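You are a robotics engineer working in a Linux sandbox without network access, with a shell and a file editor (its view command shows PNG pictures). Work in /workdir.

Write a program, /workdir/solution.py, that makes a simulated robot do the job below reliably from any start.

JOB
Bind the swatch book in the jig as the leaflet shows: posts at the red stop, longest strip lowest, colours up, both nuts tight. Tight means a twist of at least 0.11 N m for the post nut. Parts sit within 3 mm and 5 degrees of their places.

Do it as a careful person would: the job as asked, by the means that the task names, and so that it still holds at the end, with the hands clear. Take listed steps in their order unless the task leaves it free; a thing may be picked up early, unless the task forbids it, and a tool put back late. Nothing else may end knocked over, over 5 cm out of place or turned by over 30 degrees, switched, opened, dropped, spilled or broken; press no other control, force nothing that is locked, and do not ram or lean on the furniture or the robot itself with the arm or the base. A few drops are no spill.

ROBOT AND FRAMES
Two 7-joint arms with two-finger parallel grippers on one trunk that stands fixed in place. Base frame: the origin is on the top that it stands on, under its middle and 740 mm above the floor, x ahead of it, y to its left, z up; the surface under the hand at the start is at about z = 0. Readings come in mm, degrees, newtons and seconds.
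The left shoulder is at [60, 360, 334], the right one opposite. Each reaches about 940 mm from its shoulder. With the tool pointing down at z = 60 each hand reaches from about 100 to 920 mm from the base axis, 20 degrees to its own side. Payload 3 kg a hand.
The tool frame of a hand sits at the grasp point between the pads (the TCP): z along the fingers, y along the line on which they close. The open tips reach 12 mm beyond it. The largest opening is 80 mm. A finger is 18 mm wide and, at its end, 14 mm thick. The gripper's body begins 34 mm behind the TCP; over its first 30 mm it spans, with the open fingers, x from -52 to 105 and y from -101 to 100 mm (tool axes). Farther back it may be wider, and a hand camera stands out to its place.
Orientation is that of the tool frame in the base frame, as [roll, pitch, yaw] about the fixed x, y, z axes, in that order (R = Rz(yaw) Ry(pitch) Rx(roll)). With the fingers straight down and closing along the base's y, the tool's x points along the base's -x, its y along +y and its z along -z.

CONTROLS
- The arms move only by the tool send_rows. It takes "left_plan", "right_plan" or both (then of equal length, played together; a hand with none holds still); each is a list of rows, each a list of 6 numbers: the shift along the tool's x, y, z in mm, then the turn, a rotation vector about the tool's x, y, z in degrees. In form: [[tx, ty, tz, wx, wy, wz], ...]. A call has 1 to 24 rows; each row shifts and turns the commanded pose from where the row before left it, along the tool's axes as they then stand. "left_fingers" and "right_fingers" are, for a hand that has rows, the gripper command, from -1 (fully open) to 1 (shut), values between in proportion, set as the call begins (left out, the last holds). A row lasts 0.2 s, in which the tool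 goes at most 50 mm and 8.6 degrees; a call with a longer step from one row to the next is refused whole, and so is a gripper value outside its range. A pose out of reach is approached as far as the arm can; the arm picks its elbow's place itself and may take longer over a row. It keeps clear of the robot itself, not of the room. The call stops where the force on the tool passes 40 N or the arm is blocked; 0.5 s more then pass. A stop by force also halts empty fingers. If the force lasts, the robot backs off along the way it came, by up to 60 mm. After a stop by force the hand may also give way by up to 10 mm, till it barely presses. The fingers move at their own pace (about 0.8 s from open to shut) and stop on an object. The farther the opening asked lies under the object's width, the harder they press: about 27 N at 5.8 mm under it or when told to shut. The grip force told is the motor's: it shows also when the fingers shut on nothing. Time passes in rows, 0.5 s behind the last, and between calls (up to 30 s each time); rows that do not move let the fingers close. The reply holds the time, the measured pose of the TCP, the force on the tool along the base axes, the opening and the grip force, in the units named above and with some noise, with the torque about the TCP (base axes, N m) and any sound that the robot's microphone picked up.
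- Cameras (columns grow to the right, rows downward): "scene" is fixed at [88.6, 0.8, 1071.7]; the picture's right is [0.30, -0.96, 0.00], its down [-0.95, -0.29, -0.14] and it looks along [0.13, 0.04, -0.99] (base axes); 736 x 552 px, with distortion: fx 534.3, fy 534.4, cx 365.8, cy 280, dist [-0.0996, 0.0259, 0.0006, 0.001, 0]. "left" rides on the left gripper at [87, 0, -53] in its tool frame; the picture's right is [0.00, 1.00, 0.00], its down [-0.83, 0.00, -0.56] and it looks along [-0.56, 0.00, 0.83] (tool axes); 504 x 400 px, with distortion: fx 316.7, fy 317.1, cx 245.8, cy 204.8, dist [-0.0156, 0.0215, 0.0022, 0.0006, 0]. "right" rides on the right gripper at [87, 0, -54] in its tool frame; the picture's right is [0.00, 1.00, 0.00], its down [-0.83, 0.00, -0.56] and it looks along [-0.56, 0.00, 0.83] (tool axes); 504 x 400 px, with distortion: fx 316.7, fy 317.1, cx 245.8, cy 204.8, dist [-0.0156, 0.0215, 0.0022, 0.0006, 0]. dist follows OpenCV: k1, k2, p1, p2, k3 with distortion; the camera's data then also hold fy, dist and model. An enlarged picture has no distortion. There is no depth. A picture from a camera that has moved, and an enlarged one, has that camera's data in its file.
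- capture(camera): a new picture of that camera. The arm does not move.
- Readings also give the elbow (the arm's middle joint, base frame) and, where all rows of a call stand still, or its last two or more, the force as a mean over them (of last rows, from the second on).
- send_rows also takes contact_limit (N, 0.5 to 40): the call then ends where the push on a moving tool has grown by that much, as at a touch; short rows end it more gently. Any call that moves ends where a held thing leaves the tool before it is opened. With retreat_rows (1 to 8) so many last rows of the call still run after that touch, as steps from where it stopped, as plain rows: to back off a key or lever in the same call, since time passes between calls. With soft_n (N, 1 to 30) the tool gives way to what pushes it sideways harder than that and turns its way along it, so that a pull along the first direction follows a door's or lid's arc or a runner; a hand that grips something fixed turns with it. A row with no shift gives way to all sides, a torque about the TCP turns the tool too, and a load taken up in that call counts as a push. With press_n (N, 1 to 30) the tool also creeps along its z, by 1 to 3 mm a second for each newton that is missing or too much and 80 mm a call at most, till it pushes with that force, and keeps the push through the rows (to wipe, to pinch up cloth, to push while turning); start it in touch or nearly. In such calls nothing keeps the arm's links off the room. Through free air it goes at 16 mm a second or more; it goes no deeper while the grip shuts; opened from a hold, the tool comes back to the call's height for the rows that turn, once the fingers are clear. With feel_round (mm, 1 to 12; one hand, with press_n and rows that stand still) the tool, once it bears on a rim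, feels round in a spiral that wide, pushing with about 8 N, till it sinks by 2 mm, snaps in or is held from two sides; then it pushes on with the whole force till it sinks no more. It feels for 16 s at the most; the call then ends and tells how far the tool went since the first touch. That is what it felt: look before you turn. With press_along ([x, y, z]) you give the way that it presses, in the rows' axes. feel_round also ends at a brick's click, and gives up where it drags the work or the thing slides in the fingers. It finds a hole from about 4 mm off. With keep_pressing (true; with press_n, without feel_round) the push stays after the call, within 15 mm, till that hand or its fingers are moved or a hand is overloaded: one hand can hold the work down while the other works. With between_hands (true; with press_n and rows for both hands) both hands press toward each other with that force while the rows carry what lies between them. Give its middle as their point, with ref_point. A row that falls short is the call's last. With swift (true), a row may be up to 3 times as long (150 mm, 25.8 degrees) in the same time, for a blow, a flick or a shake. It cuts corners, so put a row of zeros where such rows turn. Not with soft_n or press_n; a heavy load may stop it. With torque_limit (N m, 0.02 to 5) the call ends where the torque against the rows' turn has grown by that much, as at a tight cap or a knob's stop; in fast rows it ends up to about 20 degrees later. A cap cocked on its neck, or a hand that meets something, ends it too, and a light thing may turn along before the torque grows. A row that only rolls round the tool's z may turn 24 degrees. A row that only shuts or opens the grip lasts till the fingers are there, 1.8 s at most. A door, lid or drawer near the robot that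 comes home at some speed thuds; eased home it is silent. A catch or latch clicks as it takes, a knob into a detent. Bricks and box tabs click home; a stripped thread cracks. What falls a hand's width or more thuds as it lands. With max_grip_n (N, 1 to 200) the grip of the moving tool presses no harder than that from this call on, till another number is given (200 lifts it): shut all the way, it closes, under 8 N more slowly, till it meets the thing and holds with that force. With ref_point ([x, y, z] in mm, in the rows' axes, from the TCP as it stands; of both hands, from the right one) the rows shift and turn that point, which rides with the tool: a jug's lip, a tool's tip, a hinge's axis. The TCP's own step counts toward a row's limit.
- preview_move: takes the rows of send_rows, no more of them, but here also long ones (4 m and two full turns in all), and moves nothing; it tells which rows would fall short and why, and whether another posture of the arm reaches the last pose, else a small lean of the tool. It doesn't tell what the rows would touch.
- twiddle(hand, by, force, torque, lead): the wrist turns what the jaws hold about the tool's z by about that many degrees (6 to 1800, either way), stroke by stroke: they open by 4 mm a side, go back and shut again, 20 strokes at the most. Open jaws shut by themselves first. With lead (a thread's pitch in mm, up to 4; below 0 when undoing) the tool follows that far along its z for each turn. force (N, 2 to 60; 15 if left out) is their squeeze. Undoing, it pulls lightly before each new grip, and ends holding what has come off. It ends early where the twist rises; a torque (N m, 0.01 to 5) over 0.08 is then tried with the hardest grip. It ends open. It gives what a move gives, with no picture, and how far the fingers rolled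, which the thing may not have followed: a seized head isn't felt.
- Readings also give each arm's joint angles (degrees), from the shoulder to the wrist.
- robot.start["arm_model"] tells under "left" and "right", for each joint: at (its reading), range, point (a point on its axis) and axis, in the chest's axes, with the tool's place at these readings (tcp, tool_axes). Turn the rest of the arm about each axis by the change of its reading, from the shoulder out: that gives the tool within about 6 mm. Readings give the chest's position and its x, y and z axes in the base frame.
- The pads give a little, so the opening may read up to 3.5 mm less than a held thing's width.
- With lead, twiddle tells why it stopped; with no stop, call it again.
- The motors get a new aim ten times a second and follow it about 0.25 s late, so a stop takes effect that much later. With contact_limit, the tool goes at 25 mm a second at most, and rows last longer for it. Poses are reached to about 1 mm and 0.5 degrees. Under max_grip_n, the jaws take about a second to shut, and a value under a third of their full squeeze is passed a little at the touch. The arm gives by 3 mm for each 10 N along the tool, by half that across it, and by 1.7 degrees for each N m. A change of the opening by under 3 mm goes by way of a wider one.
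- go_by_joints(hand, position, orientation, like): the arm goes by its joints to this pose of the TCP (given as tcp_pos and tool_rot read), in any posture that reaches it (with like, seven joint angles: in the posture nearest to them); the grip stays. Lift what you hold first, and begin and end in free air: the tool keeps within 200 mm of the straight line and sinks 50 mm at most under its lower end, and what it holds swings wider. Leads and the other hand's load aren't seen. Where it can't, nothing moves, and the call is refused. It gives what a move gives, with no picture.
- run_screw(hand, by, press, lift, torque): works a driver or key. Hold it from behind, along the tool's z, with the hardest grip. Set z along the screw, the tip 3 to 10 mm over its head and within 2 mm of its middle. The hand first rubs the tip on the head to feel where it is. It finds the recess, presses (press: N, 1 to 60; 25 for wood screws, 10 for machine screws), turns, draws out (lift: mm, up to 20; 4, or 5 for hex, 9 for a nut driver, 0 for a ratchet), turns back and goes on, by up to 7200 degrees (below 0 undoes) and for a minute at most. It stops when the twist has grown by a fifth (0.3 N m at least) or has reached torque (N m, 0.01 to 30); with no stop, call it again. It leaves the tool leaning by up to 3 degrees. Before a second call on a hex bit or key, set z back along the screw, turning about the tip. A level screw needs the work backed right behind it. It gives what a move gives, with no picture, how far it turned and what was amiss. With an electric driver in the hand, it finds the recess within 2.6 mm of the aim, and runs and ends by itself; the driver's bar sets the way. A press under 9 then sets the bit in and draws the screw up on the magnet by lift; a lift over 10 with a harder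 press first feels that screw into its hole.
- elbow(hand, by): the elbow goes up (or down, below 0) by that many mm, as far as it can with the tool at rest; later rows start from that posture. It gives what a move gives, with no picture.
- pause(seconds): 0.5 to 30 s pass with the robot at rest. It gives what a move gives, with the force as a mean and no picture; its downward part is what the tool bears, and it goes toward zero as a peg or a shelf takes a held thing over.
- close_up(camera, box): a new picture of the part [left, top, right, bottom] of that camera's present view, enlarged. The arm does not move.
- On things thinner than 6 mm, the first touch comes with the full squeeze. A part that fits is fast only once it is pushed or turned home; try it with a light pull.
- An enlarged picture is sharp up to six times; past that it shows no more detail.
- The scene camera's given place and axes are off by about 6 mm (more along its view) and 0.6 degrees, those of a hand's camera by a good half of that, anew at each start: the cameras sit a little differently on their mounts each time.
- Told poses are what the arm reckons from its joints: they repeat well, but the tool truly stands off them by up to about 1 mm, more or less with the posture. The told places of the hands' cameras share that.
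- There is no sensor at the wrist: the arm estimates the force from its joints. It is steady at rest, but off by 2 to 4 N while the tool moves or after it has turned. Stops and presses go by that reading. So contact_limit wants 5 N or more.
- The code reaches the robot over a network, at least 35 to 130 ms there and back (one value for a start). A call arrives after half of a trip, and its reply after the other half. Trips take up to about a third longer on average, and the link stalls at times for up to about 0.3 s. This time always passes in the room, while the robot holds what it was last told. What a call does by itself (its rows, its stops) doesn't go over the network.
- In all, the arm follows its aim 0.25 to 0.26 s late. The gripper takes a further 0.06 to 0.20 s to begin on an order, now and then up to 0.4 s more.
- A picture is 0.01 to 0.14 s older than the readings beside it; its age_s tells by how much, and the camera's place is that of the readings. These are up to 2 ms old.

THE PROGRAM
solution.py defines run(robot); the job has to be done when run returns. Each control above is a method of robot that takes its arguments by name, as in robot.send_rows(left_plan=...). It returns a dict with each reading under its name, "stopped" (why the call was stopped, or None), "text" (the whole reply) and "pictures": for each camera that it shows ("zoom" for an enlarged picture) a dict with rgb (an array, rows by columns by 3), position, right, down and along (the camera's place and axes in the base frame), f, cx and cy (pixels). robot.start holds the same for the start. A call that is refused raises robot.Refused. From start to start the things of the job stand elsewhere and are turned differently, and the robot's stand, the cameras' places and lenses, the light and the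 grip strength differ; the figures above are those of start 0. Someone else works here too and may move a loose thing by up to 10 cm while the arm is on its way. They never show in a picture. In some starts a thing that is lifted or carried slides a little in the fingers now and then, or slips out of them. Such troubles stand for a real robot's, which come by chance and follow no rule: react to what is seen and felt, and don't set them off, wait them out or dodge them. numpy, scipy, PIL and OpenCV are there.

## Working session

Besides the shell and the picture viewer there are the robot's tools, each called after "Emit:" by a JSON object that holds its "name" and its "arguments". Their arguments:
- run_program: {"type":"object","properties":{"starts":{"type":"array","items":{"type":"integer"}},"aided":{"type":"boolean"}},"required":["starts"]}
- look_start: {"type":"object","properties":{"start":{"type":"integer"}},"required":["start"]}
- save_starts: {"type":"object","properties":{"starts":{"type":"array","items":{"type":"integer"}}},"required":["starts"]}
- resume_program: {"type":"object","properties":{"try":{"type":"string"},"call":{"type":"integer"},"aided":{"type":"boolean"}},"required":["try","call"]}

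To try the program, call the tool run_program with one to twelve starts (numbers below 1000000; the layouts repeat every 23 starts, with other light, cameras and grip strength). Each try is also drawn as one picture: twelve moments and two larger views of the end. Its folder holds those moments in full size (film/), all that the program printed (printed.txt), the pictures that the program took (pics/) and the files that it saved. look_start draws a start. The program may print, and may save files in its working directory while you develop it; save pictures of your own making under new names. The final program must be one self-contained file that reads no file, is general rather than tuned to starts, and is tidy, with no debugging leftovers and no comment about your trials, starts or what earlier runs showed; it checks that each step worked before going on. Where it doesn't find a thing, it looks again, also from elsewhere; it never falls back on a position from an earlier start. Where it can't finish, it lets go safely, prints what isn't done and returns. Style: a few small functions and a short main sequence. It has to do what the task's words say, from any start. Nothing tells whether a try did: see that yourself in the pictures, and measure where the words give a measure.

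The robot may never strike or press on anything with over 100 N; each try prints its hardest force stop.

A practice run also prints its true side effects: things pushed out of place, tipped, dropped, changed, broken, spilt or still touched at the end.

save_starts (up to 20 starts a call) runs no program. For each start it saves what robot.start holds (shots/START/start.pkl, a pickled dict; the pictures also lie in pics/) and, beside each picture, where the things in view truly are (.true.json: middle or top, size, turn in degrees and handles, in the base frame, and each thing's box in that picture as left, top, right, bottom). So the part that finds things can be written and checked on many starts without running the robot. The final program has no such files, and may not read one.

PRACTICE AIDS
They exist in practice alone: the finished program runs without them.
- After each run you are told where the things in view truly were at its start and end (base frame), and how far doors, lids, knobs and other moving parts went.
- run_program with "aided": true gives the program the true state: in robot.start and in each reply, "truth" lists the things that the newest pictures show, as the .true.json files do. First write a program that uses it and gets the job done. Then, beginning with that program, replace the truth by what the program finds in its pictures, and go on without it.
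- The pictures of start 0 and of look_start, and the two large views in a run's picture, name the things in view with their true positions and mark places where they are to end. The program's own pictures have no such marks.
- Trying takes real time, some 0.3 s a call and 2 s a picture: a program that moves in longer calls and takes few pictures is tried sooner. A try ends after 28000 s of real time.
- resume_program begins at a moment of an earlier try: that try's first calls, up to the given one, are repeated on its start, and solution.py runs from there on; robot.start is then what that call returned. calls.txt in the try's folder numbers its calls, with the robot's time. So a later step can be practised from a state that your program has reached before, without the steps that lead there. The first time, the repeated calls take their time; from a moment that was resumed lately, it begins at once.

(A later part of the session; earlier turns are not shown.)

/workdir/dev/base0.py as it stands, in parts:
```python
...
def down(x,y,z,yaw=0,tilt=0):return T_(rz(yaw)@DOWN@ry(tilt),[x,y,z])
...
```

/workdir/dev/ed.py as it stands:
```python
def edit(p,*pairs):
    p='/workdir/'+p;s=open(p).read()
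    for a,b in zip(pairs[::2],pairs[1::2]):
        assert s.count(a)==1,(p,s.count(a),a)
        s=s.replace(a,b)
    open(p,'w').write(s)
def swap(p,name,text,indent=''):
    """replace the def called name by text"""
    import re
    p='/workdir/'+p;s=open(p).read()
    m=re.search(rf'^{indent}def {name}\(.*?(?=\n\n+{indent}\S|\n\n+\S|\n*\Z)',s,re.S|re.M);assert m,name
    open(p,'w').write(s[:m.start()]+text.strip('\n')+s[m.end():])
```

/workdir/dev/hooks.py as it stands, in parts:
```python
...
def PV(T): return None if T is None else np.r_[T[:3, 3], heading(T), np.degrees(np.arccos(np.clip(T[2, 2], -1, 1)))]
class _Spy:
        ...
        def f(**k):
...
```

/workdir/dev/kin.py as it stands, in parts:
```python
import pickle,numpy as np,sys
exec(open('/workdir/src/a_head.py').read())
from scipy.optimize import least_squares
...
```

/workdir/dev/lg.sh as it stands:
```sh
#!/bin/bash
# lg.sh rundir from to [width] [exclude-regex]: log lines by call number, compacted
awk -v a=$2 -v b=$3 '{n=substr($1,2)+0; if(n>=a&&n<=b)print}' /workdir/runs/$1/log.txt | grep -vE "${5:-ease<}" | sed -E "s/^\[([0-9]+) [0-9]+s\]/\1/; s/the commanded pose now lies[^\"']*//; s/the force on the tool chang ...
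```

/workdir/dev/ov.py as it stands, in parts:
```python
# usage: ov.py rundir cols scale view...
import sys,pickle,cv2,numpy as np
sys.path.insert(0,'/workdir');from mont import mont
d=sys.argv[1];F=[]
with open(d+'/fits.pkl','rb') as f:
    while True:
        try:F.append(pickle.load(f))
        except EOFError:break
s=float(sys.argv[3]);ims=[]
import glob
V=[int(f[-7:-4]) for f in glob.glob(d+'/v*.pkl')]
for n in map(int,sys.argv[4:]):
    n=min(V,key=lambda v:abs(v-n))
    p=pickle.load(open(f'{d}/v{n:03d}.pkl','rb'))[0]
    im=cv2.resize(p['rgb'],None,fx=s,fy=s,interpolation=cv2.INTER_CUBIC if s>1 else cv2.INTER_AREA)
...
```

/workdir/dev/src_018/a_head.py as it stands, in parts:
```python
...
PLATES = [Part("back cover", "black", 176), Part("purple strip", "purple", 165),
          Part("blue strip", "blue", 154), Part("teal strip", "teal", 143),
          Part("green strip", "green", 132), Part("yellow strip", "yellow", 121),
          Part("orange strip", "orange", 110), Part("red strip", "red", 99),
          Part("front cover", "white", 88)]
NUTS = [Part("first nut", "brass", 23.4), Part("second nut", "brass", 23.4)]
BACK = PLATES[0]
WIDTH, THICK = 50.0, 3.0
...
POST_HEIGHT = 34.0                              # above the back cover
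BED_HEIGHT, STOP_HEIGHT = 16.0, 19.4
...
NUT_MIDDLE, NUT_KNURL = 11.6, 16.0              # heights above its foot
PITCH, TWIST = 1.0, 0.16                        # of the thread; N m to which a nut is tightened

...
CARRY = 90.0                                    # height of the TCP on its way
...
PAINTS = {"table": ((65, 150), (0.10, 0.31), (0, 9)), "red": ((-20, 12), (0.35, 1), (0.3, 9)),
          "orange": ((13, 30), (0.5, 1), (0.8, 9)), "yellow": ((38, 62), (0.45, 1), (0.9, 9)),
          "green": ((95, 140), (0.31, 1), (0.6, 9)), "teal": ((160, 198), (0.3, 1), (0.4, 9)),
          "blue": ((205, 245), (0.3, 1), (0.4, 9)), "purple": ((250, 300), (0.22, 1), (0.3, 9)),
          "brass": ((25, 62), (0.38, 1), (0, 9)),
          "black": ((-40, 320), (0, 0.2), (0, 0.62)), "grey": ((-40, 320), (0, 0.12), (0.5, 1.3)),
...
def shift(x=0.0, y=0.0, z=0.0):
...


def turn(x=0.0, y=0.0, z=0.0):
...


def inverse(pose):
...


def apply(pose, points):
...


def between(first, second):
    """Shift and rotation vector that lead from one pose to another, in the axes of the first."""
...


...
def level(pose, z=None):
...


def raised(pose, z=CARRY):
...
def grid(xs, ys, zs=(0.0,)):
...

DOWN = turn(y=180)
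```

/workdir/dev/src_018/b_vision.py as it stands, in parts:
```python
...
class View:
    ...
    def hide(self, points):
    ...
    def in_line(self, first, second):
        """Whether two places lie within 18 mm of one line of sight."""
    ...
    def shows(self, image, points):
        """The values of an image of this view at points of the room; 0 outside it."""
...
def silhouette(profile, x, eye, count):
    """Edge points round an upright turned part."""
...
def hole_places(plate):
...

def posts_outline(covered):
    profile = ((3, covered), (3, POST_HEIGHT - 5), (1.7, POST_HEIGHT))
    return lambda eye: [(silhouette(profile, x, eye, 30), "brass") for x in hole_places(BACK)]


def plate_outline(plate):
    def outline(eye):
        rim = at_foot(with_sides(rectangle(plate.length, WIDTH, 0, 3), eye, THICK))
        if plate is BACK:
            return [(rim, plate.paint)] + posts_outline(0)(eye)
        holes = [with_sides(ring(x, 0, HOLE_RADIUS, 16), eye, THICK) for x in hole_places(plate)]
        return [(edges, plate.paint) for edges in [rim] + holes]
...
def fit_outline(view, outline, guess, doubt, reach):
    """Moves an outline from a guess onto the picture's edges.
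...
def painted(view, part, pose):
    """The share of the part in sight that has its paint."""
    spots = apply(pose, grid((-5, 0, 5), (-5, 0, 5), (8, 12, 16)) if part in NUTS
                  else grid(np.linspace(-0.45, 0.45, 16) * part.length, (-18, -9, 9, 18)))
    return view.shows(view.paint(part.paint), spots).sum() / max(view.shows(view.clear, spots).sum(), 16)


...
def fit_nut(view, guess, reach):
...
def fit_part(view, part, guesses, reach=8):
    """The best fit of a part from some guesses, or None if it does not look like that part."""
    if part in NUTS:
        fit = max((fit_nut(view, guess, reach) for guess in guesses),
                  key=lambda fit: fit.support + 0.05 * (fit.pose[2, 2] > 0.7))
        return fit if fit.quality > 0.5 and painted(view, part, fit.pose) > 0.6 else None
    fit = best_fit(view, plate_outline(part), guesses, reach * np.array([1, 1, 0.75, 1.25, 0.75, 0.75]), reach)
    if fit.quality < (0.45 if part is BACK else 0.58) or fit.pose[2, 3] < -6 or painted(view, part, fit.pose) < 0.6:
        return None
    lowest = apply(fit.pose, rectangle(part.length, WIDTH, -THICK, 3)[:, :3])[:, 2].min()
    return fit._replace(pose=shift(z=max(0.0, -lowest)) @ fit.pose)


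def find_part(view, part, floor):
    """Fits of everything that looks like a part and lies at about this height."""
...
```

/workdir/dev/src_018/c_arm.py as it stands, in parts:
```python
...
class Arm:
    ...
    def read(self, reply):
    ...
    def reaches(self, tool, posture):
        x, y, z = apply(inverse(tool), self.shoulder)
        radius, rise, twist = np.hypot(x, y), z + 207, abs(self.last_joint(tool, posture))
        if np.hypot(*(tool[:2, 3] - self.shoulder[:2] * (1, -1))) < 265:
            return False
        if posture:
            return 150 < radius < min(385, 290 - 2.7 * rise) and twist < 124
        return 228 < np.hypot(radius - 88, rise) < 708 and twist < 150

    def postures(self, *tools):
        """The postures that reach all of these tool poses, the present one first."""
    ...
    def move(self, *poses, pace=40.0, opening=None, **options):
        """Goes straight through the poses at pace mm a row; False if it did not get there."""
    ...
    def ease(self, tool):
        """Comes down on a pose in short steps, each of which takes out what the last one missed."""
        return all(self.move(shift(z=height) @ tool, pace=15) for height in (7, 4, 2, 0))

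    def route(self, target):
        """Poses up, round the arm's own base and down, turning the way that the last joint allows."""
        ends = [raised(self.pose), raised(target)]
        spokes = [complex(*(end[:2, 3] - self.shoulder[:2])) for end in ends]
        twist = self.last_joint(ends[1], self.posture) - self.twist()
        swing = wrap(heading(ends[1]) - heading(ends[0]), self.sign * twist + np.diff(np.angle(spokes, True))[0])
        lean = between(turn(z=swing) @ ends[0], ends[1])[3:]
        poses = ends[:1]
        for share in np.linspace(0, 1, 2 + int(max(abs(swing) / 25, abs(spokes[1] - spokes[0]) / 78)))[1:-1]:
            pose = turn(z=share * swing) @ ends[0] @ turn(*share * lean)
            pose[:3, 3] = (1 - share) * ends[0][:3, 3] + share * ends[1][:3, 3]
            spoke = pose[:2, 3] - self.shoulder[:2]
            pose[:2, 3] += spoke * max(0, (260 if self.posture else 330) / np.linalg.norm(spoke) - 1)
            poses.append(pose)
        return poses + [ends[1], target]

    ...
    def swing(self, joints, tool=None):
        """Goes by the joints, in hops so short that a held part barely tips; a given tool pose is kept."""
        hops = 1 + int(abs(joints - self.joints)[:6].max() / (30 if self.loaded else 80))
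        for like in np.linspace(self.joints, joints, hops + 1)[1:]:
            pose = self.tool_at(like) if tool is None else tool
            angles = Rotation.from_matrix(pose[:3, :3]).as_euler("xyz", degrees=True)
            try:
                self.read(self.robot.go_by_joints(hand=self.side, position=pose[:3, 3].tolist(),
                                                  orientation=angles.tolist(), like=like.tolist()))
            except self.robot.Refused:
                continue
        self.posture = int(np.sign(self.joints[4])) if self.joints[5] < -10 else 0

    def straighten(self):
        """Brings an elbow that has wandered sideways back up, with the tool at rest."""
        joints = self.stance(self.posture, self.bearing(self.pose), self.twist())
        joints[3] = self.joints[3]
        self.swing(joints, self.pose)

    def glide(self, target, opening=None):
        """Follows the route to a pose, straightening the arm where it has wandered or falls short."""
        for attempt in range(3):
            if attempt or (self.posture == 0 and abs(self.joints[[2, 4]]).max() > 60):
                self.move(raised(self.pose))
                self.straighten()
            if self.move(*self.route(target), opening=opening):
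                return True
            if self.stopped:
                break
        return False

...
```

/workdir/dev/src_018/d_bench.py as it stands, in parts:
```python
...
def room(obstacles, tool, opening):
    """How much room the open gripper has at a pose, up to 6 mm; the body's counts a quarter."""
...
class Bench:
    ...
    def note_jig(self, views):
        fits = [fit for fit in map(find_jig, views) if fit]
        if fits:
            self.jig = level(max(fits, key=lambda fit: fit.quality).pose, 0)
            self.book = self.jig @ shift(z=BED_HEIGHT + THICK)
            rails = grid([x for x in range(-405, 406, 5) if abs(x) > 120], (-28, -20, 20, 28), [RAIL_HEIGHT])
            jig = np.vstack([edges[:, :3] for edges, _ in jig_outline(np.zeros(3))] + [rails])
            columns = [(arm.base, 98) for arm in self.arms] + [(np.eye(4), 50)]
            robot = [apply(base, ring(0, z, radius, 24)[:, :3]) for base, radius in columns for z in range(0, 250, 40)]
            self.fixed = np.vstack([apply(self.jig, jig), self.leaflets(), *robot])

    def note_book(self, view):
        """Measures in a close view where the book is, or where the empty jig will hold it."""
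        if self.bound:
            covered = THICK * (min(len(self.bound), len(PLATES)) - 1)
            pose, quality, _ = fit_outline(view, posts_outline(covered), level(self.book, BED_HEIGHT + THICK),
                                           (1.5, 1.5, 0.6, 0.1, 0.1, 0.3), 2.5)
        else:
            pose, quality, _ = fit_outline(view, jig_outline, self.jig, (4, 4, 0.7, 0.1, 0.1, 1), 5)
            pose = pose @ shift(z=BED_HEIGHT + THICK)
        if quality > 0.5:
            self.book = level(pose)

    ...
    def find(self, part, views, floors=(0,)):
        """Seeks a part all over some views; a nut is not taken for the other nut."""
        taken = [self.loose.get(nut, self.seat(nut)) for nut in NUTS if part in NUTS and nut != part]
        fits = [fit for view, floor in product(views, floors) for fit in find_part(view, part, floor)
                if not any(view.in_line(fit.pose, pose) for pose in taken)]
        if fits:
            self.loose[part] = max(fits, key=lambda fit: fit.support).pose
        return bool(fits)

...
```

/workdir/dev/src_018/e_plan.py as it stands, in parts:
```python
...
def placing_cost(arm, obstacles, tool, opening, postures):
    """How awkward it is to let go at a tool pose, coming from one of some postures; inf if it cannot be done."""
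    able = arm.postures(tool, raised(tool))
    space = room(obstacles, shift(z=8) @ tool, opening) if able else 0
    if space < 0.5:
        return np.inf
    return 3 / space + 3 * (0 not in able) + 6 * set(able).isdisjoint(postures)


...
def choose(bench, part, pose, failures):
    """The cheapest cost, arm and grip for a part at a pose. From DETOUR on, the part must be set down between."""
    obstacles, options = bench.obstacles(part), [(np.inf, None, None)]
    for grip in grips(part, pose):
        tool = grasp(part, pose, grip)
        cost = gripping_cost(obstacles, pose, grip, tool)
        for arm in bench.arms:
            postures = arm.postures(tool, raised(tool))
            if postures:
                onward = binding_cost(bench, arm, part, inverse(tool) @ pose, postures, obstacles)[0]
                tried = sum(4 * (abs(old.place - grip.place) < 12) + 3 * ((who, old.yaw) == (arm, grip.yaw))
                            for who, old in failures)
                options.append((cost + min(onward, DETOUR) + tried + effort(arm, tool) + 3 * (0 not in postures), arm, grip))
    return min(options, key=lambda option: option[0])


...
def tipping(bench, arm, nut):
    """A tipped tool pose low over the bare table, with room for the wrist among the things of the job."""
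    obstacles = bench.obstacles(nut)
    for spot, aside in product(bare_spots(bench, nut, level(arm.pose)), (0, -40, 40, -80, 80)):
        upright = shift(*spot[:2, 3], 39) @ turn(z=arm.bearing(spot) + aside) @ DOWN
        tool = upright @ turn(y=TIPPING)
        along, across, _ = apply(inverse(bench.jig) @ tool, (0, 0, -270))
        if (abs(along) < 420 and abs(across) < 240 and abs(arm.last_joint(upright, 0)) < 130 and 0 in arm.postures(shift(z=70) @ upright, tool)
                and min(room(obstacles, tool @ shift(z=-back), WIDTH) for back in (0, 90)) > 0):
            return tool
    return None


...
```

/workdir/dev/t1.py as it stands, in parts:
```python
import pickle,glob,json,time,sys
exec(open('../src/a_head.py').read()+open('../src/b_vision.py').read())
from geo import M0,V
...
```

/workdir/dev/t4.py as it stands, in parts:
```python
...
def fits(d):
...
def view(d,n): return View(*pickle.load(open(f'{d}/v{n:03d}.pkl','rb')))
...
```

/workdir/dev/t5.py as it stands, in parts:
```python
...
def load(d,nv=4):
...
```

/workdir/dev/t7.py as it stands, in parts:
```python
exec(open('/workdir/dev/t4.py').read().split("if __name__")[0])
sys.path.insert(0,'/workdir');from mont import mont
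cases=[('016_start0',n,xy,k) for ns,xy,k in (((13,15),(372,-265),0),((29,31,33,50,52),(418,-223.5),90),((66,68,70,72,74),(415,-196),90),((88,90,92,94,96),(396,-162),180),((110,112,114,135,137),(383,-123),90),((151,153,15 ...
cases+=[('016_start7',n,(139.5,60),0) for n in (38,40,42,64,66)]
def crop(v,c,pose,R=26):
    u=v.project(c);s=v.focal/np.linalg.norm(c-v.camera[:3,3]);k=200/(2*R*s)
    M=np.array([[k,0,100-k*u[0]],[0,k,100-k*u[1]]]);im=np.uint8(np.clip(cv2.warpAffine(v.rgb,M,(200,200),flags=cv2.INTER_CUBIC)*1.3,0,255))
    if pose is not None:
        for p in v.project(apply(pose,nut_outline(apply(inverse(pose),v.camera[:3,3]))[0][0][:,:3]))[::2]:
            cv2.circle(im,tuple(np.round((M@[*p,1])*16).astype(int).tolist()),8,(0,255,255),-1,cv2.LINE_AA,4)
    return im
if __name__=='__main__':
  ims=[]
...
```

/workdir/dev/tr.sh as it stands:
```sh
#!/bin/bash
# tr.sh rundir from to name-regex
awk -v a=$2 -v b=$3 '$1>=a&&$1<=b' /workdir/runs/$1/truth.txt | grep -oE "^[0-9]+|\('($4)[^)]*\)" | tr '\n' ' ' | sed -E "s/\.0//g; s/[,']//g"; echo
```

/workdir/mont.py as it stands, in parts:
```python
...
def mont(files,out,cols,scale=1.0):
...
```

```bash
cd /workdir && cat > dev/t11.py <<'E'
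# in-hand nut fits with leans
exec(open('/workdir/dev/t7.py').read().split("if __name__")[0])
ims=[]
for d,ns in (('018_start4',(360,369,375,382,389,396)),('018_start7',(402,404,410)),('018_start6',(319,329,335,357,365,371,378,385))):
    d='/workdir/runs/'+d
    F=[f for f in fits(d) if f[1].startswith('in_hand') and 'nut' in f[1]]
    for n in ns:
        ref=[f for f in F if f[0]<=n][-1];v0=view(d,ref[0]);v=view(d,n)
        pk=pickle.load(open(f'{d}/v{n:03d}.pkl','rb'))
        tips=pk[3];mid=(tips[0].mean(0)+tips[1].mean(0))/2
        ey=tips[0].mean(0)-tips[1].mean(0);ey/=np.linalg.norm(ey);ez=tips[0][1]-tips[0][0];ez/=np.linalg.norm(ez)
        tool=np.eye(4);tool[:3,:3]=np.c_[np.cross(ey,ez),ey,ez];tool[:3,3]=mid-3*ez
        held=inverse(tool)@v.camera@inverse(v0.camera)@ref[3]
        L=range(-60,61,10)
        fs=[fit_nut(v,tool@turn(y=l)@held,4) if abs(l)<45 else fit_outline(v,nut_outline,tool@turn(y=l)@held,(4,4,1,.3,.3,.1),4) for l in L]
        b=int(np.argmax([f.support for f in fs]))
        print(d[-6:],n,' '.join('%d:%.2f'%(l,f.support) for l,f in zip(L,fs)),'best',L[b],'q %.2f'%fs[b].quality,PV(inverse(tool)@fs[b].pose))
        ims.append(crop(v,mid,fs[b].pose))
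mont(ims,'/tmp/a.png',6)
E
python dev/t11.py
```

```text
Traceback (most recent call last):
  File "/workdir/dev/t11.py", line 2, in <module>
    exec(open('/workdir/dev/t7.py').read().split("if __name__")[0])
    ~~~~^^^^^^^^^^^^^^^^^^^^^^^^^^^^^^^^^^^^^^^^^^^^^^^^^^^^^^^^^^^
  File "<string>", line 1
    exec(open('/workdir/dev/t4.py').read().split("
                                                 ^
SyntaxError: unterminated string literal (detected at line 1)
```

View /tmp/a.png

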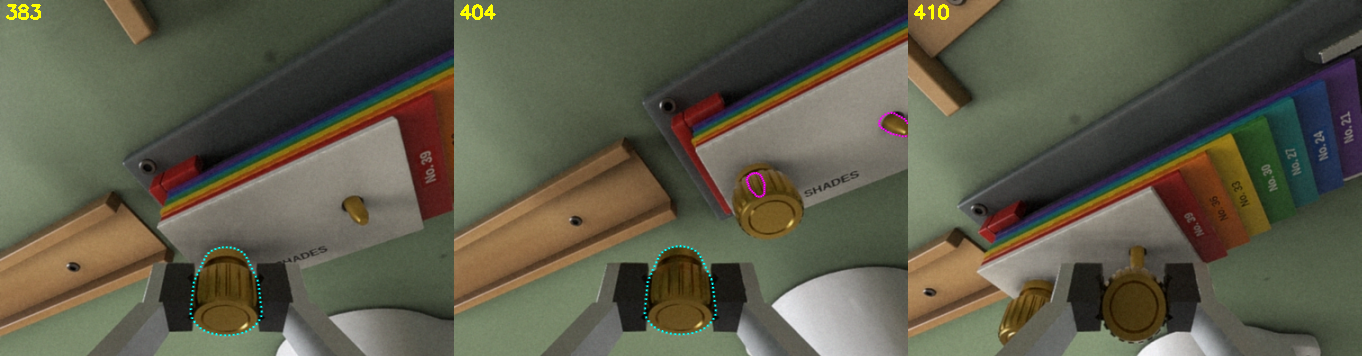

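```bash
cd /workdir && python - <<'E'
s=open('dev/t7.py').read()
c=s[s.index('def crop'):s.index("if __name__=='__main__'")]
t=open('dev/t4.py').read().split("if __name")[0]
open('dev/lib.py','w').write(t+"sys.path.insert(0,'/workdir');from mont import mont\n"+c+'''
def tool_of(d,n):
    tips=pickle.load(open(f'{d}/v{n:03d}.pkl','rb'))[3];mid=(tips[0].mean(0)+tips[1].mean(0))/2
    ey=tips[0].mean(0)-tips[1].mean(0);ey/=np.linalg.norm(ey);ez=tips[0][1]-tips[0][0];ez/=np.linalg.norm(ez)
    tool=np.eye(4);tool[:3,:3]=np.c_[np.cross(ey,ez),ey,ez];tool[:3,3]=mid-3*ez
    return tool
''')
s=open('dev/t11.py').read().split('\n');s[1]="exec(open('/workdir/dev/lib.py').read())";open('dev/t11.py','w').write('\n'.join(s))
E
python dev/t11.py
```

```text
start4 360 -60:0.10 -50:-0.10 -40:0.12 -30:0.05 -20:-0.03 -10:0.26 0:0.45 10:0.12 20:0.07 30:-0.05 40:-0.20 50:0.12 60:-0.12 best 0 q 0.80 [ 0.2 -0.1 17.1  0.2  0.2]
start4 369 -60:0.10 -50:-0.09 -40:0.22 -30:0.11 -20:-0.01 -10:0.30 0:0.51 10:0.12 20:0.07 30:0.01 40:-0.09 50:0.15 60:0.04 best 0 q 0.86 [-0.1 -0.1 17.3  0.2  0.2]
start4 375 -60:-0.01 -50:-0.01 -40:-0.03 -30:0.07 -20:0.13 -10:-0.01 0:-0.14 10:-0.15 20:-0.09 30:-0.13 40:-0.08 50:-0.07 60:0.00 best -20 q 0.48 [-5.7 -0.  16.6  0.1 19.9]
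start4 382 -60:-0.01 -50:-0.01 -40:0.01 -30:0.05 -20:-0.02 -10:0.15 0:0.00 10:0.08 20:-0.00 30:0.08 40:-0.09 50:-0.07 60:-0.09 best -10 q 0.50 [-3.9 -0.9 16.9  0.2  9.9]
start4 389 -60:-0.04 -50:0.00 -40:0.01 -30:0.09 -20:0.03 -10:-0.00 0:-0.01 10:0.03 20:-0.11 30:0.01 40:-0.04 50:0.05 60:0.07 best -30 q 0.45 [-8.3 -0.2 15.7  0.1 29.9]
start4 396 -60:0.04 -50:0.09 -40:0.12 -30:0.10 -20:0.09 -10:-0.00 0:-0.09 10:-0.00 20:-0.06 30:0.02 40:-0.11 50:-0.09 60:-0.04 best -40 q 0.47 [-10.2  -0.3  13.9   0.   39.9]
start7 402 -60:-0.04 -50:0.02 -40:0.05 -30:0.16 -20:0.12 -10:0.26 0:0.50 10:0.14 20:0.07 30:-0.03 40:-0.09 50:0.08 60:0.18 best 0 q 0.86 [  0.1  -0.2  17.4 149.6   0.1]
start7 404 -60:0.08 -50:0.05 -40:0.21 -30:0.27 -20:-0.01 -10:0.30 0:0.51 10:0.10 20:0.17 30:0.00 40:-0.02 50:0.06 60:0.15 best 0 q 0.86 [ -0.2  -0.1  17.6 149.6   0.1]
start7 410 -60:0.11 -50:0.22 -40:0.03 -30:0.13 -20:0.06 -10:0.02 0:-0.10 10:-0.06 20:0.04 30:0.03 40:0.03 50:0.00 60:0.21 best -50 q 0.59 [-13.5  -0.8  12.1 159.4  50. ]
start6 319 -60:0.14 -50:0.05 -40:0.02 -30:0.10 -20:0.03 -10:0.32 0:0.50 10:0.23 20:0.09 30:-0.08 40:-0.04 50:0.05 60:0.18 best 0 q 0.86 [ 0.6 -0.2 16.7 60.2  0.1]
start6 329 -60:-0.04 -50:-0.06 -40:0.06 -30:0.19 -20:0.00 -10:0.31 0:0.44 10:0.06 20:0.10 30:0.08 40:-0.03 50:0.08 60:0.04 best 0 q 0.79 [ 1.  -0.3 16.8 60.2  0.1]
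start6 335 -60:0.00 -50:0.03 -40:0.12 -30:0.19 -20:-0.01 -10:0.29 0:0.39 10:0.12 20:-0.02 30:0.07 40:0.01 50:0.05 60:0.12 best 0 q 0.74 [ 1.2 -0.1 16.4 60.2  0.1]
start6 357 -60:0.06 -50:0.09 -40:0.09 -30:0.27 -20:0.04 -10:0.31 0:0.40 10:0.11 20:0.13 30:0.13 40:0.14 50:-0.03 60:0.15 best 0 q 0.76 [-0.2 -0.3 15.8 -0.1  0.3]
start6 365 -60:0.09 -50:-0.06 -40:0.23 -30:0.19 -20:0.01 -10:0.29 0:0.47 10:0.10 20:0.07 30:-0.08 40:-0.10 50:0.26 60:0.23 best 0 q 0.82 [-0.9 -0.3 16.4 -0.1  0.3]
start6 371 -60:-0.04 -50:-0.06 -40:-0.11 -30:0.24 -20:0.08 -10:0.29 0:0.44 10:-0.02 20:0.03 30:-0.01 40:0.08 50:0.07 60:0.12 best 0 q 0.79 [-0.6 -0.2 16.3 -0.1  0.3]
start6 378 -60:-0.09 -50:-0.09 -40:0.29 -30:0.19 -20:-0.06 -10:0.32 0:0.44 10:-0.05 20:0.12 30:-0.05 40:-0.04 50:0.13 60:0.12 best 0 q 0.79 [-0.5 -0.2 16.2 -0.1  0.3]
start6 385 -60:0.08 -50:0.00 -40:0.23 -30:0.19 -20:-0.06 -10:0.29 0:0.44 10:0.07 20:0.10 30:0.16 40:-0.14 50:0.28 60:0.18 best 0 q 0.79 [-0.5 -0.2 16.2 -0.1  0.3]
```

View /tmp/a.png

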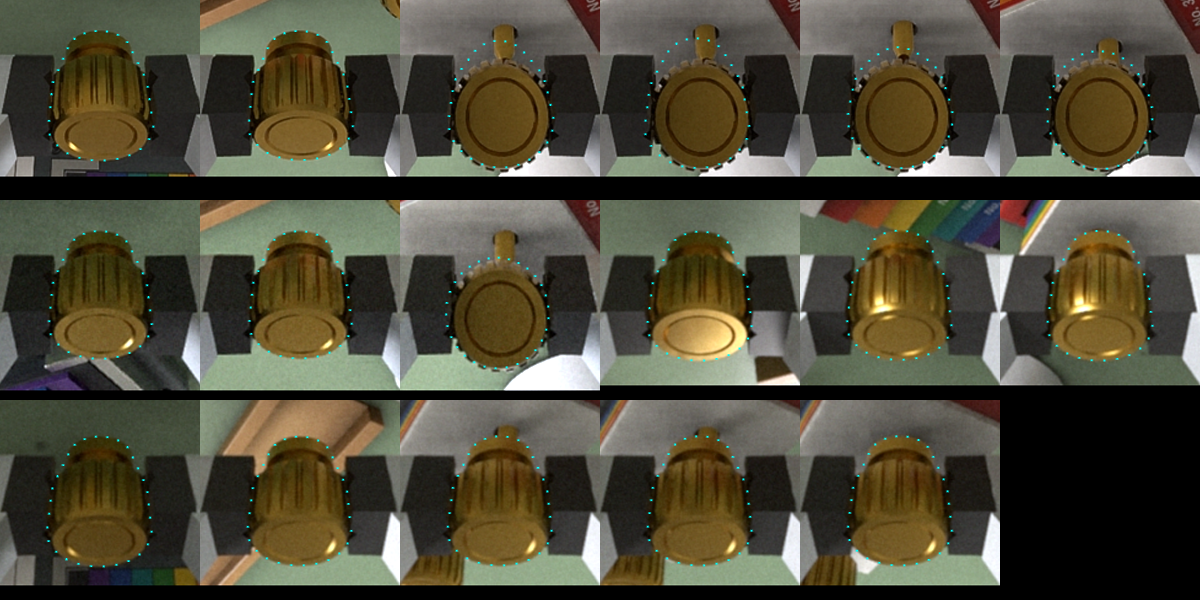

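```bash
cd /workdir && python - <<'E'
exec(open('dev/ed.py').read())
edit('src/a_head.py','"orange": ((13, 30), (0.5, 1), (0.8, 9))','"orange": ((13, 28), (0.5, 1), (0.8, 9))',
 '"brass": ((25, 62), (0.38, 1), (0, 9))','"brass": ((33, 62), (0.38, 1), (0, 9))')
swap('src/b_vision.py','paint','''
    def paint(self, name, any_light=False):
        hue, saturation, brightness = PAINTS[name]
        low, high = np.array([hue, saturation, (0, 9) if any_light else brightness], np.float32).T
        return cv2.inRange(self.hsv, low, high) / np.float32(255) * self.clear
''','    ')
edit('src/b_vision.py','view.shows(view.paint(part.paint), spots)','view.shows(view.paint(part.paint, True), spots)',
 '"""The share of the part in sight that has its paint."""','"""The share of the part in sight that has its paint, in light or shade."""')
E
cat > dev/t12.py <<'E'
# painted share for all recorded fits
exec(open('/workdir/dev/lib.py').read())
import collections
for d in sys.argv[1:]:
    D='/workdir/runs/'+d;last=None;out=[]
    for n,who,q,pose,guess,uv in fits(D):
        ps=[p for p in PLATES+NUTS if who.endswith(p.name)]
        if not ps or q<(0.45 if ps[0] is BACK else .58):continue
        if n!=last:v=view(D,n);last=n
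        s=painted(v,ps[0],pose)
        if s<.8:out.append('%d:%s/%s q%.2f p%.2f'%(n,who[:4],ps[0].name[:3],q,s))
    print(d,' | '.join(out))
E
python dev/t12.py 018_start2 018_start3 018_start4 018_start6 018_start7 018_start8 | cut -c1-1500
```

```text
018_start2 8:find/ora q0.85 p0.77 | 10:find/ora q0.85 p0.75 | 3:find/fir q0.58 p0.02 | 3:find/fir q0.68 p0.00 | 5:find/fir q0.62 p0.03 | 5:find/fir q0.60 p0.09 | 8:find/fir q0.60 p0.00 | 8:find/fir q0.72 p0.15 | 8:find/fir q0.65 p0.00 | 10:find/fir q0.58 p0.00 | 10:find/fir q0.62 p0.54 | 10:find/fir q0.64 p0.63 | 10:find/fir q0.70 p0.00 | 10:find/fir q0.67 p0.09 | 3:find/sec q0.58 p0.02 | 3:find/sec q0.68 p0.00 | 5:find/sec q0.62 p0.03 | 5:find/sec q0.60 p0.09 | 8:find/sec q0.60 p0.00 | 8:find/sec q0.72 p0.15 | 8:find/sec q0.65 p0.00 | 10:find/sec q0.58 p0.00 | 10:find/sec q0.62 p0.54 | 10:find/sec q0.64 p0.63 | 10:find/sec q0.70 p0.00 | 10:find/sec q0.67 p0.09
018_start3 9:find/ora q0.86 p0.79 | 3:find/fir q0.67 p0.15 | 3:find/fir q0.58 p0.08 | 3:find/fir q0.65 p0.06 | 5:find/fir q0.73 p0.03 | 5:find/fir q0.67 p0.42 | 5:find/fir q0.75 p0.15 | 9:find/fir q0.73 p0.22 | 9:find/fir q0.61 p0.18 | 9:find/fir q0.58 p0.08 | 11:find/fir q0.67 p0.12 | 11:find/fir q0.63 p0.00 | 11:find/fir q0.75 p0.02 | 3:find/sec q0.67 p0.15 | 3:find/sec q0.58 p0.08 | 3:find/sec q0.65 p0.06 | 5:find/sec q0.73 p0.03 | 5:find/sec q0.67 p0.42 | 5:find/sec q0.75 p0.15 | 9:find/sec q0.73 p0.22 | 9:find/sec q0.61 p0.18 | 9:find/sec q0.58 p0.08 | 11:find/sec q0.67 p0.12 | 11:find/sec q0.63 p0.00 | 11:find/sec q0.75 p0.02 | 283:in_h/yel q0.79 p0.49 | 289:in_h/yel q0.94 p0.52 | 289:in_h/yel q0.94 p0.52 | 321:find/ora q0.58 p0.75 | 321:find/ora q0.59 p0.76 | 423:find/fir q0.61 p0.75 | 428:find/fir q0.70 p0.79 | 428:find/fir q0.67 p0.76 | 430:find/fir q0.60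 p0.06 | 430:find/fir q0.80 p0.67 | 430:find/fir q0.80 p0.67 | 434:find/fir q0.72 p0.63 | 434:find/fir q0.71 p0.17 | 434:find/fir q0.78 p0.61 | 434:find/fir q0.63 p0.18 | 436:find/fir q0.70 p0.03 | 436:find/fir q0.71 p0.70 | 436:find/fir q0.63 p0.00 | 436:find/fir q0.67 p0.00 | 436:find/fir q0.67 p0.10
018_start4 6:find/ora q0.85 p0.77 | 10:find/ora q0.85 p0.79 | 12:find/ora q0.85 p0.75 | 4:find/fir q0.67 p0.00 | 4:find/fir q0.73 p0.00 | 6:find/fir q0.62 p0.00 | 10:find/fir q0.70 p0.15 | 10:find/fir q0.58 p0.22 | 10:find/fir q0.65 p0.50 | 12:find/fir q0.75 p0.00 | 12:find/fir q0.58 p0.60 | 12:find/fir q0.62 p0.00 | 12:find/fir q0.71 p0.79 | 12:find/fir q0.65 p0.27 | 4:find/sec q0.67 p0.00 | 4:find/sec q0.73 p0.00 | 6:find/sec q0.62 p0.00 | 10:find/sec q0.70 p0.15 | 10:find/sec q0.58 p0.22 | 10:find/sec q0.65 p0.50 | 12:find/sec q0.75 p0.00 | 12:find/sec q0.58 p0.60 | 12:find/sec q0.62 p0.00 | 12:find/sec q0.71 p0.79 | 12:find/sec q0.65 p0.27 | 147:in_h/tea q0.94 p0.71 | 153:in_h/tea q0.92 p0.71 | 408:sigh/sec q0.63 p0.68 | 410:sigh/sec q0.68 p0.77 | 416:find/sec q0.58 p0.00
018_start6 4:find/bac q0.77 p0.68 | 6:find/ora q0.87 p0.78 | 10:find/ora q0.86 p0.76 | 12:find/ora q0.86 p0.75 | 4:find/fir q0.58 p0.11 | 4:find/fir q0.65 p0.00 | 4:find/fir q0.63 p0.25 | 4:find/fir q0.60 p0.15 | 4:find/fir q0.70 p0.38 | 6:find/fir q0.72 p0.01 | 6:find/fir q0.68 p0.07 | 10:find/fir q0.60 p0.21 | 10:find/fir q0.72 p0.58 | 12:find/fir q0.75 p0.03 | 12:find/fir q0.65 p0.66 | 12:find/fir q0.67 p0.69 | 12:find/fir q0.73 p0.00 | 4:find/sec q0.58 p0.11 | 4:find/sec q0.65 p0.00 | 4:find/sec q0.63 p0.25 | 4:find/sec q0.60 p0.15 | 4:find/sec q0.70 p0.38 | 6:find/sec q0.72 p0.01 | 6:find/sec q0.68 p0.07 | 10:find/sec q0.60 p0.21 | 10:find/sec q0.72 p0.58 | 12:find/sec q0.75 p0.03 | 12:find/sec q0.65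 p0.66 | 12:find/sec q0.67 p0.69 | 12:find/sec q0.73 p0.00 | 151:in_h/tea q0.82 p0.75 | 157:in_h/tea q0.93 p0.75 | 202:in_h/yel q0.90 p0.73 | 208:in_h/yel q0.85 p0.73 | 236:in_h/ora q0.72 p0.67 | 242:in_h/ora q0.78 p0.67 | 261:in_h/red q0.72 p0.68 | 267:in_h/red q0.87 p0.66
018_start7 5:find/ora q0.89 p0.76 | 8:find/ora q0.85 p0.77 | 10:find/ora q0.85 p0.75 | 3:find/fir q0.70 p0.00 | 3:find/fir q0.67 p0.01 | 3:find/fir q0.60 p0.08 | 3:find/fir q0.60 p0.16 | 5:find/fir q0.72 p0.12 | 8:find/fir q0.63 p0.09 | 8:find/fir q0.60 p0.03 | 8:find/fir q0.68 p0.19 | 8:find/fir q0.67 p0.59 | 10:find/fir q0.62 p0.00 | 10:find/fir q0.60 p0.66 | 10:find/fir q0.72 p0.00 | 10:find/fir q0.68 p0.34 | 10:find/fir q0.60 p0.29 | 3:find/sec q0.70 p0.00 | 3:find/sec q0.67 p0.01 | 3:find/sec q0.60 p0.08 | 3:find/sec q0.60 p0.16 | 5:find/sec q0.72 p0.12 | 8:find/sec q0.63 p0.09 | 8:find/sec q0.60 p0.03 | 8:find/sec q0.68 p0.19 | 8:find/sec q0.67 p0.59 | 10:find/sec q0.62 p0.00 | 10:find/sec q0.60 p0.66 | 10:find/sec q0.72 p0.00 | 10:find/sec q0.68 p0.34 | 10:find/sec q0.60 p0.29 | 149:in_h/tea q0.92 p0.68 | 155:in_h/tea q0.72 p0.70 | 195:find/gre q0.63 p0.77 | 205:in_h/gre q0.82 p0.75 | 207:in_h/gre q0.85 p0.77 | 213:in_h/gre q0.79 p0.77 | 242:in_h/yel q0.94 p0.58 | 242:in_h/yel q0.94 p0.58 | 248:in_h/yel q1.00 p0.58 | 248:in_h/yel q1.00 p0.58 | 278:in_h/ora q0.69 p0.65 | 284:in_h/ora q0.76 p0.65 | 303:in_h/red q0.73 p0.66 | 309:in_h/red q0.74 p0.67
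018_start8 5:find/ora q0.87 p0.78 | 8:find/ora q0.86 p0.78 | 10:find/ora q0.83 p0.79 | 3:find/fir q0.60 p0.25 | 3:find/fir q0.65 p0.00 | 5:find/fir q0.77 p0.06 | 5:find/fir q0.58 p0.03 | 5:find/fir q0.68 p0.00 | 8:find/fir q0.70 p0.02 | 8:find/fir q0.62 p0.00 | 10:find/fir q0.65 p0.00 | 10:find/fir q0.76 p0.02 | 10:find/fir q0.70 p0.00 | 10:find/fir q0.65 p0.04 | 3:find/sec q0.60 p0.25 | 3:find/sec q0.65 p0.00 | 5:find/sec q0.77 p0.06 | 5:find/sec q0.58 p0.03 | 5:find/sec q0.68 p0.00 | 8:find/sec q0.70 p0.02 | 8:find/sec q0.62 p0.00 | 10:find/sec q0.65 p0.00 | 10:find/sec q0.76 p0.02 | 10:find/sec q0.70 p0.00 | 10:find/sec q0.65 p0.04 | 66:in_h/pur q0.92 p0.77 | 235:sigh/yel q0.82 p0.00 | 245:find/yel q0.86 p0.72 | 359:sigh/ora q0.60 p0.00 | 359:find/ora q0.67 p0.75 | 359:find/ora q0.63 p0.75
```

```bash
cd /workdir && grep -E "find_part orange" runs/018_start2/log.txt | cut -c1-150 | head -8; dev/lg.sh 018_start8 352 360 250 "swing<"; dev/tr.sh 018_start8 350 360 colo110;  python dev/ov.py runs/018_start8 3 0.6 355 359 235
```

```text
[10 26s]   FIT find_part orange strip view 5 [ 272.28    0.19   10.66 -179.89    0.42] q 1.00 moved [  -0.22    0.19    1.66    0.47    0.46 -179.89]
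[10 26s]   FIT find_part orange strip view 5 [291.19  -0.43  10.9    1.22   1.98] q 0.56 moved [-3.83 -0.03  1.9   0.91 -1.76 -4.8 ]
[10 26s]   FIT find_part orange strip view 8 [ 271.57    0.73   10.96 -179.84    3.06] q 1.00 moved [   1.57    0.73    1.96   -1.58    4.54 -179.75]
[10 26s]   FIT find_part orange strip view 8 [245.2    0.47   9.56   0.33   2.43] q 0.85 moved [-2.3   0.47  0.56  2.39  0.46  0.34]
[10 26s]   FIT find_part orange strip view 10 [ 270.7     2.91   12.44 -179.49    2.43] q 1.00 moved [   0.7    -2.09    3.44   -0.42   -3.78 -179.46]
[10 26s]   FIT find_part orange strip view 10 [244.28   4.57   9.37   0.4    1.55] q 0.85 moved [-3.22 -0.43  0.37 -1.53  0.25  0.4 ]
352 FIT in_hand orange strip view 352 [324.82 402.19 75.49 90.51 0.04] q 0.93 moved [-0.11 0. -0.11 -0.15 0.03 0.08]
352 FIT note_book view 352 [269.22 399.26 18.98 90.36 0.01] q 0.68 moved [0.12 0.15 -0.02 0. 0.01 -0.01]
352 >> look_at_book left-1 orange strip -> [-8.59 -0.26 9.63 -179.81 179.82]
353 ease<thread l [269.8 440.4 75.1] [-179.9 0.1 90.7] w 48.9 q [16 12 -48 158 -147 -16 28] [] 
354 ease<thread l [269.5 441.1 71.0] [-179.8 0.0 90.7] w 48.9 q [14 12 -46 158 -145 -16 25] [] 
355 ease<thread l [268.7 440.6 69.7] [180.0 0.3 90.2] w 48.9 q [12 12 -44 159 -144 -15 23] [] 
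356 ease<thread l [269.1 441.1 67.5] [-180.0 0.2 90.8] w 48.9 q [10 13 -43 159 -143 -15 22] [] 
357 thread<deliver l [269.4 441.1 59.5] [-179.7 -0.2 90.4] w 0.0 q [7 14 -40 159 -140 -13 19] {cl8} [ 'stopped in row 6 (left hand): the held thing left the tool; the commanded pose is now the measured one'] STOP
357 >> thread left-1 orange strip -> False
358 deliver l [269.2 441.2 89.9] [-179.9 -0.1 90.7] w 79.9 q [27 10 -57 158 -154 -19 36] [] 
359 FIT sight orange strip view 359 [377.27 542.26 2.8 -88.96 1.55] q 0.60 moved [0.97 1.99 -0.48 -1.48 2.25 -179.29]
359 FIT find_part orange strip view 359 [269.07 432.23 37.92 88.89 0.17] q 0.63 moved [7.1 1.68 8.92 -0.02 -0.17 4.89]
359 FIT find_part orange strip view 359 [269.21 405.32 35.87 -90.03 3.58] q 0.59 moved [2.82 -1.71 6.87 -5.6 -0.47 179.87]
359 FIT find_part orange strip view 359 [269.07 432.34 38.1 88.92 0.22] q 0.67 moved [-2.66 0.93 -1.9 -0.02 -0.22 -1.08]
359 FIT find_part orange strip view 359 [268.85 406.84 39.57 -90.55 3.05] q 0.67 moved [-5.66 -1.35 -0.43 4.72 -0.74 179.4 ]
359 FIT find_part orange strip view 359 [269.07 432.45 38.29 88.94 0.29] q 0.73 moved [-10.05 -1.57 -13.71 -0. -0.29 -1.06]
359 FIT find_part orange strip view 359 [268.89 407.29 39.85 -90.63 3.06] q 0.63 moved [-12.71 -1.39 -12.15 4.67 -1.02 179.33]
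359 >> bind orange strip -> None
359 ===== red strip
359 >> choose red strip -> (1034.7 left-1 (49.5 180 0 7 50.0 0.2))
360 glide<travel l [184.4 495.5 90.7] [-179.8 0.2 64.7] w 79.9 q [17 5 -71 164 -164 -16 -5] ["SHORT: row 7 (row 7: the arm would meet the robot's body; short by 31.0 mm and 4.0 degrees)" ] 
350 (colo110 [379 541 31] -90 0) 352 (colo110 [325 403 74] -90 0) 359 (colo110 [269 432 37] -92 0) 
```

View /tmp/a.png

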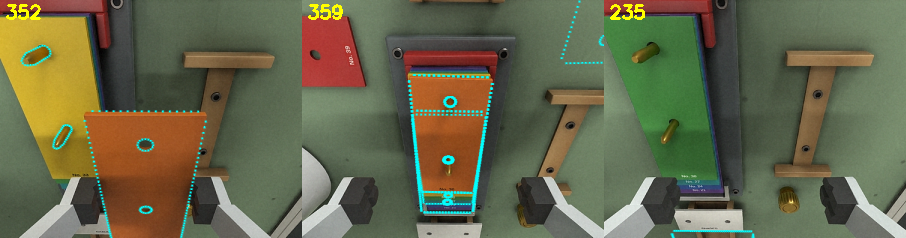

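```bash
cd /workdir && python - <<'E'
exec(open('dev/ed.py').read())
edit('src/b_vision.py','spots).sum(), 16)','spots).sum(), 8)','or painted(view, part, fit.pose) < 0.6:','or painted(view, part, fit.pose) < 0.5:',
'''def posts_outline(covered):
    profile = ((3, covered), (3, POST_HEIGHT - 5), (1.7, POST_HEIGHT))
    return lambda eye: [(silhouette(profile, x, eye, 30), "brass") for x in hole_places(BACK)]''',
'''def posts_outline(covered, places):
    profile = ((3, covered), (3, POST_HEIGHT - 5), (1.7, POST_HEIGHT))
    return lambda eye: [(silhouette(profile, x, eye, 30), "brass") for x in places]''',
'posts_outline(0)(eye)','posts_outline(0, hole_places(BACK))(eye)')
edit('src/c_arm.py',
'return 150 < radius < min(385, 290 - 2.7 * rise) and twist < 124','return max(150, 226 + rise) < radius < min(385, 290 - 2.7 * rise) and twist < 124',
'if self.joints[5] < -10 else 0','if abs(self.joints[4]) > 90 and self.joints[5] < 12 else 0',
'''        ends = [raised(self.pose), raised(target)]
''','''        up, down = self.ascent(self.pose), self.ascent(target)[::-1]
        ends = [up[-1], down[0]]
''','''        poses = ends[:1]
''','''        poses = up
''','return poses + [ends[1], target]','return poses + down + [target]',
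'''    def route(self''','''    def ascent(self, pose):
        """Poses up to the carrying height; close to its base the arm must move outward to get there."""
        spoke = pose[:2, 3] - self.shoulder[:2]
        radius = np.linalg.norm(spoke)
        return [raised(pose, min(CARRY, radius - 105)), shift(*spoke * max(0, 195 / radius - 1)) @ raised(pose)]

    def over(self, pose):
        return self.ascent(pose)[-1]

    def lift(self, **options):
        self.move(*self.ascent(self.pose), pace=20, **options)

    def route(self''',
'''        """Comes down on a pose in short steps, each of which takes out what the last one missed."""
''','''        """Comes down on a pose in short steps, each of which takes out what the last one missed."""
        if self.is_askew() and self.pose[2, 3] > tool[2, 3] + 12:
            self.straighten()
''',
'''    def straighten(self):''','''    def is_askew(self):
        return abs(self.joints[4]) < 135 and self.joints[3] > 145 if self.posture else abs(self.joints[[2, 4]]).max() > 60

    def straighten(self):''',
'''        joints[3] = self.joints[3]
''','''        joints[:4] = joints[0] + 44 * self.posture, joints[1], 35 * self.posture, self.joints[3]
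''',
'''            if attempt or (self.posture == 0 and abs(self.joints[[2, 4]]).max() > 60):
                self.move(raised(self.pose))''','''            if attempt or (self.posture == 0 and self.is_askew()):
                self.lift()''',
'''            if self.stopped:
                break''','''            if self.stopped and "blocked" not in self.stopped:
                break''')
edit('src/d_bench.py','(arm.base, 98)','(arm.base, 104)',
'''            pose, quality, _ = fit_outline(view, posts_outline(covered), level(self.book, BED_HEIGHT + THICK),
                                           (1.5, 1.5, 0.6, 0.1, 0.1, 0.3), 2.5)''',
'''            nuts = len(self.bound) - len(PLATES)
            posts = posts_outline(covered, hole_places(BACK)[slice(None) if nuts < 0 else slice(nuts, nuts + 1)])
            pose, quality, _ = fit_outline(view, posts, level(self.book, BED_HEIGHT + THICK),
                                           (1.5, 1.5, 0.5, 0.1, 0.1, 0.3), 2.5)''',
'''        fits = [fit for view, floor in product(views, floors) for fit in find_part(view, part, floor)
                if not any(view.in_line(fit.pose, pose) for pose in taken)]''',
'''        for view in views * (part in NUTS and len(self.bound) >= len(PLATES)):
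            view.hide(apply(self.book, BRASSY_STEPS))
        fits = [fit for view, floor in product(views, floors) for fit in find_part(view, part, floor)
                if (abs(between(self.jig, fit.pose)[:2]) < WORK_AREA).all()
                and not any(view.in_line(fit.pose, pose) for pose in taken)]''')
edit('src/a_head.py','''PITCH, TWIST''','''WORK_AREA = (560.0, 330.0)                      # how far parts may lie from the jig, along and across it
PITCH, TWIST''','''DOWN = turn(y=180)''','''DOWN = turn(y=180)
BRASSY_STEPS = grid((-32, -11), (-25, 25), (12, 18))        # what shows of the bound yellow and orange strips''')
edit('src/e_plan.py','able = arm.postures(tool, raised(tool))','able = arm.postures(tool, arm.over(tool))',
'postures = arm.postures(tool, raised(tool))','postures = arm.postures(tool, arm.over(tool))',
'room(obstacles, tool @ shift(z=-back), WIDTH)','room(obstacles, shift(z=8) @ tool @ shift(z=-back), WIDTH)')
E
grep -n "raised(" src/f_task.py
```

```text
18:    if not (arm.move(raised(above), above, opening=opening_for(grip)) and bench.sight(part, arm.look())):
42:    return arm.travel(raised(tool), tool, opening=80) and bench.sight(part, arm.look())
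53:    arm.move(raised(arm.pose), pace=15)
72:        if looks and close(arm.pose, raised(tool), 40, 35) and arm.reaches(tool, arm.posture):
92:    arm.move(raised(arm.pose), pace=15)
126:    stands = [raised(tool @ shift(middle[0] - ahead, middle[1] + aside), 85)
127:              for ahead in (35, 10) for aside in (-55, 55)] + [raised(tool)]
129:    if not (arm.travel(stand, tool) or (arm.loaded and arm.travel(raised(tool), tool))):
219:    arm.move(raised(arm.pose), opening=80)
```

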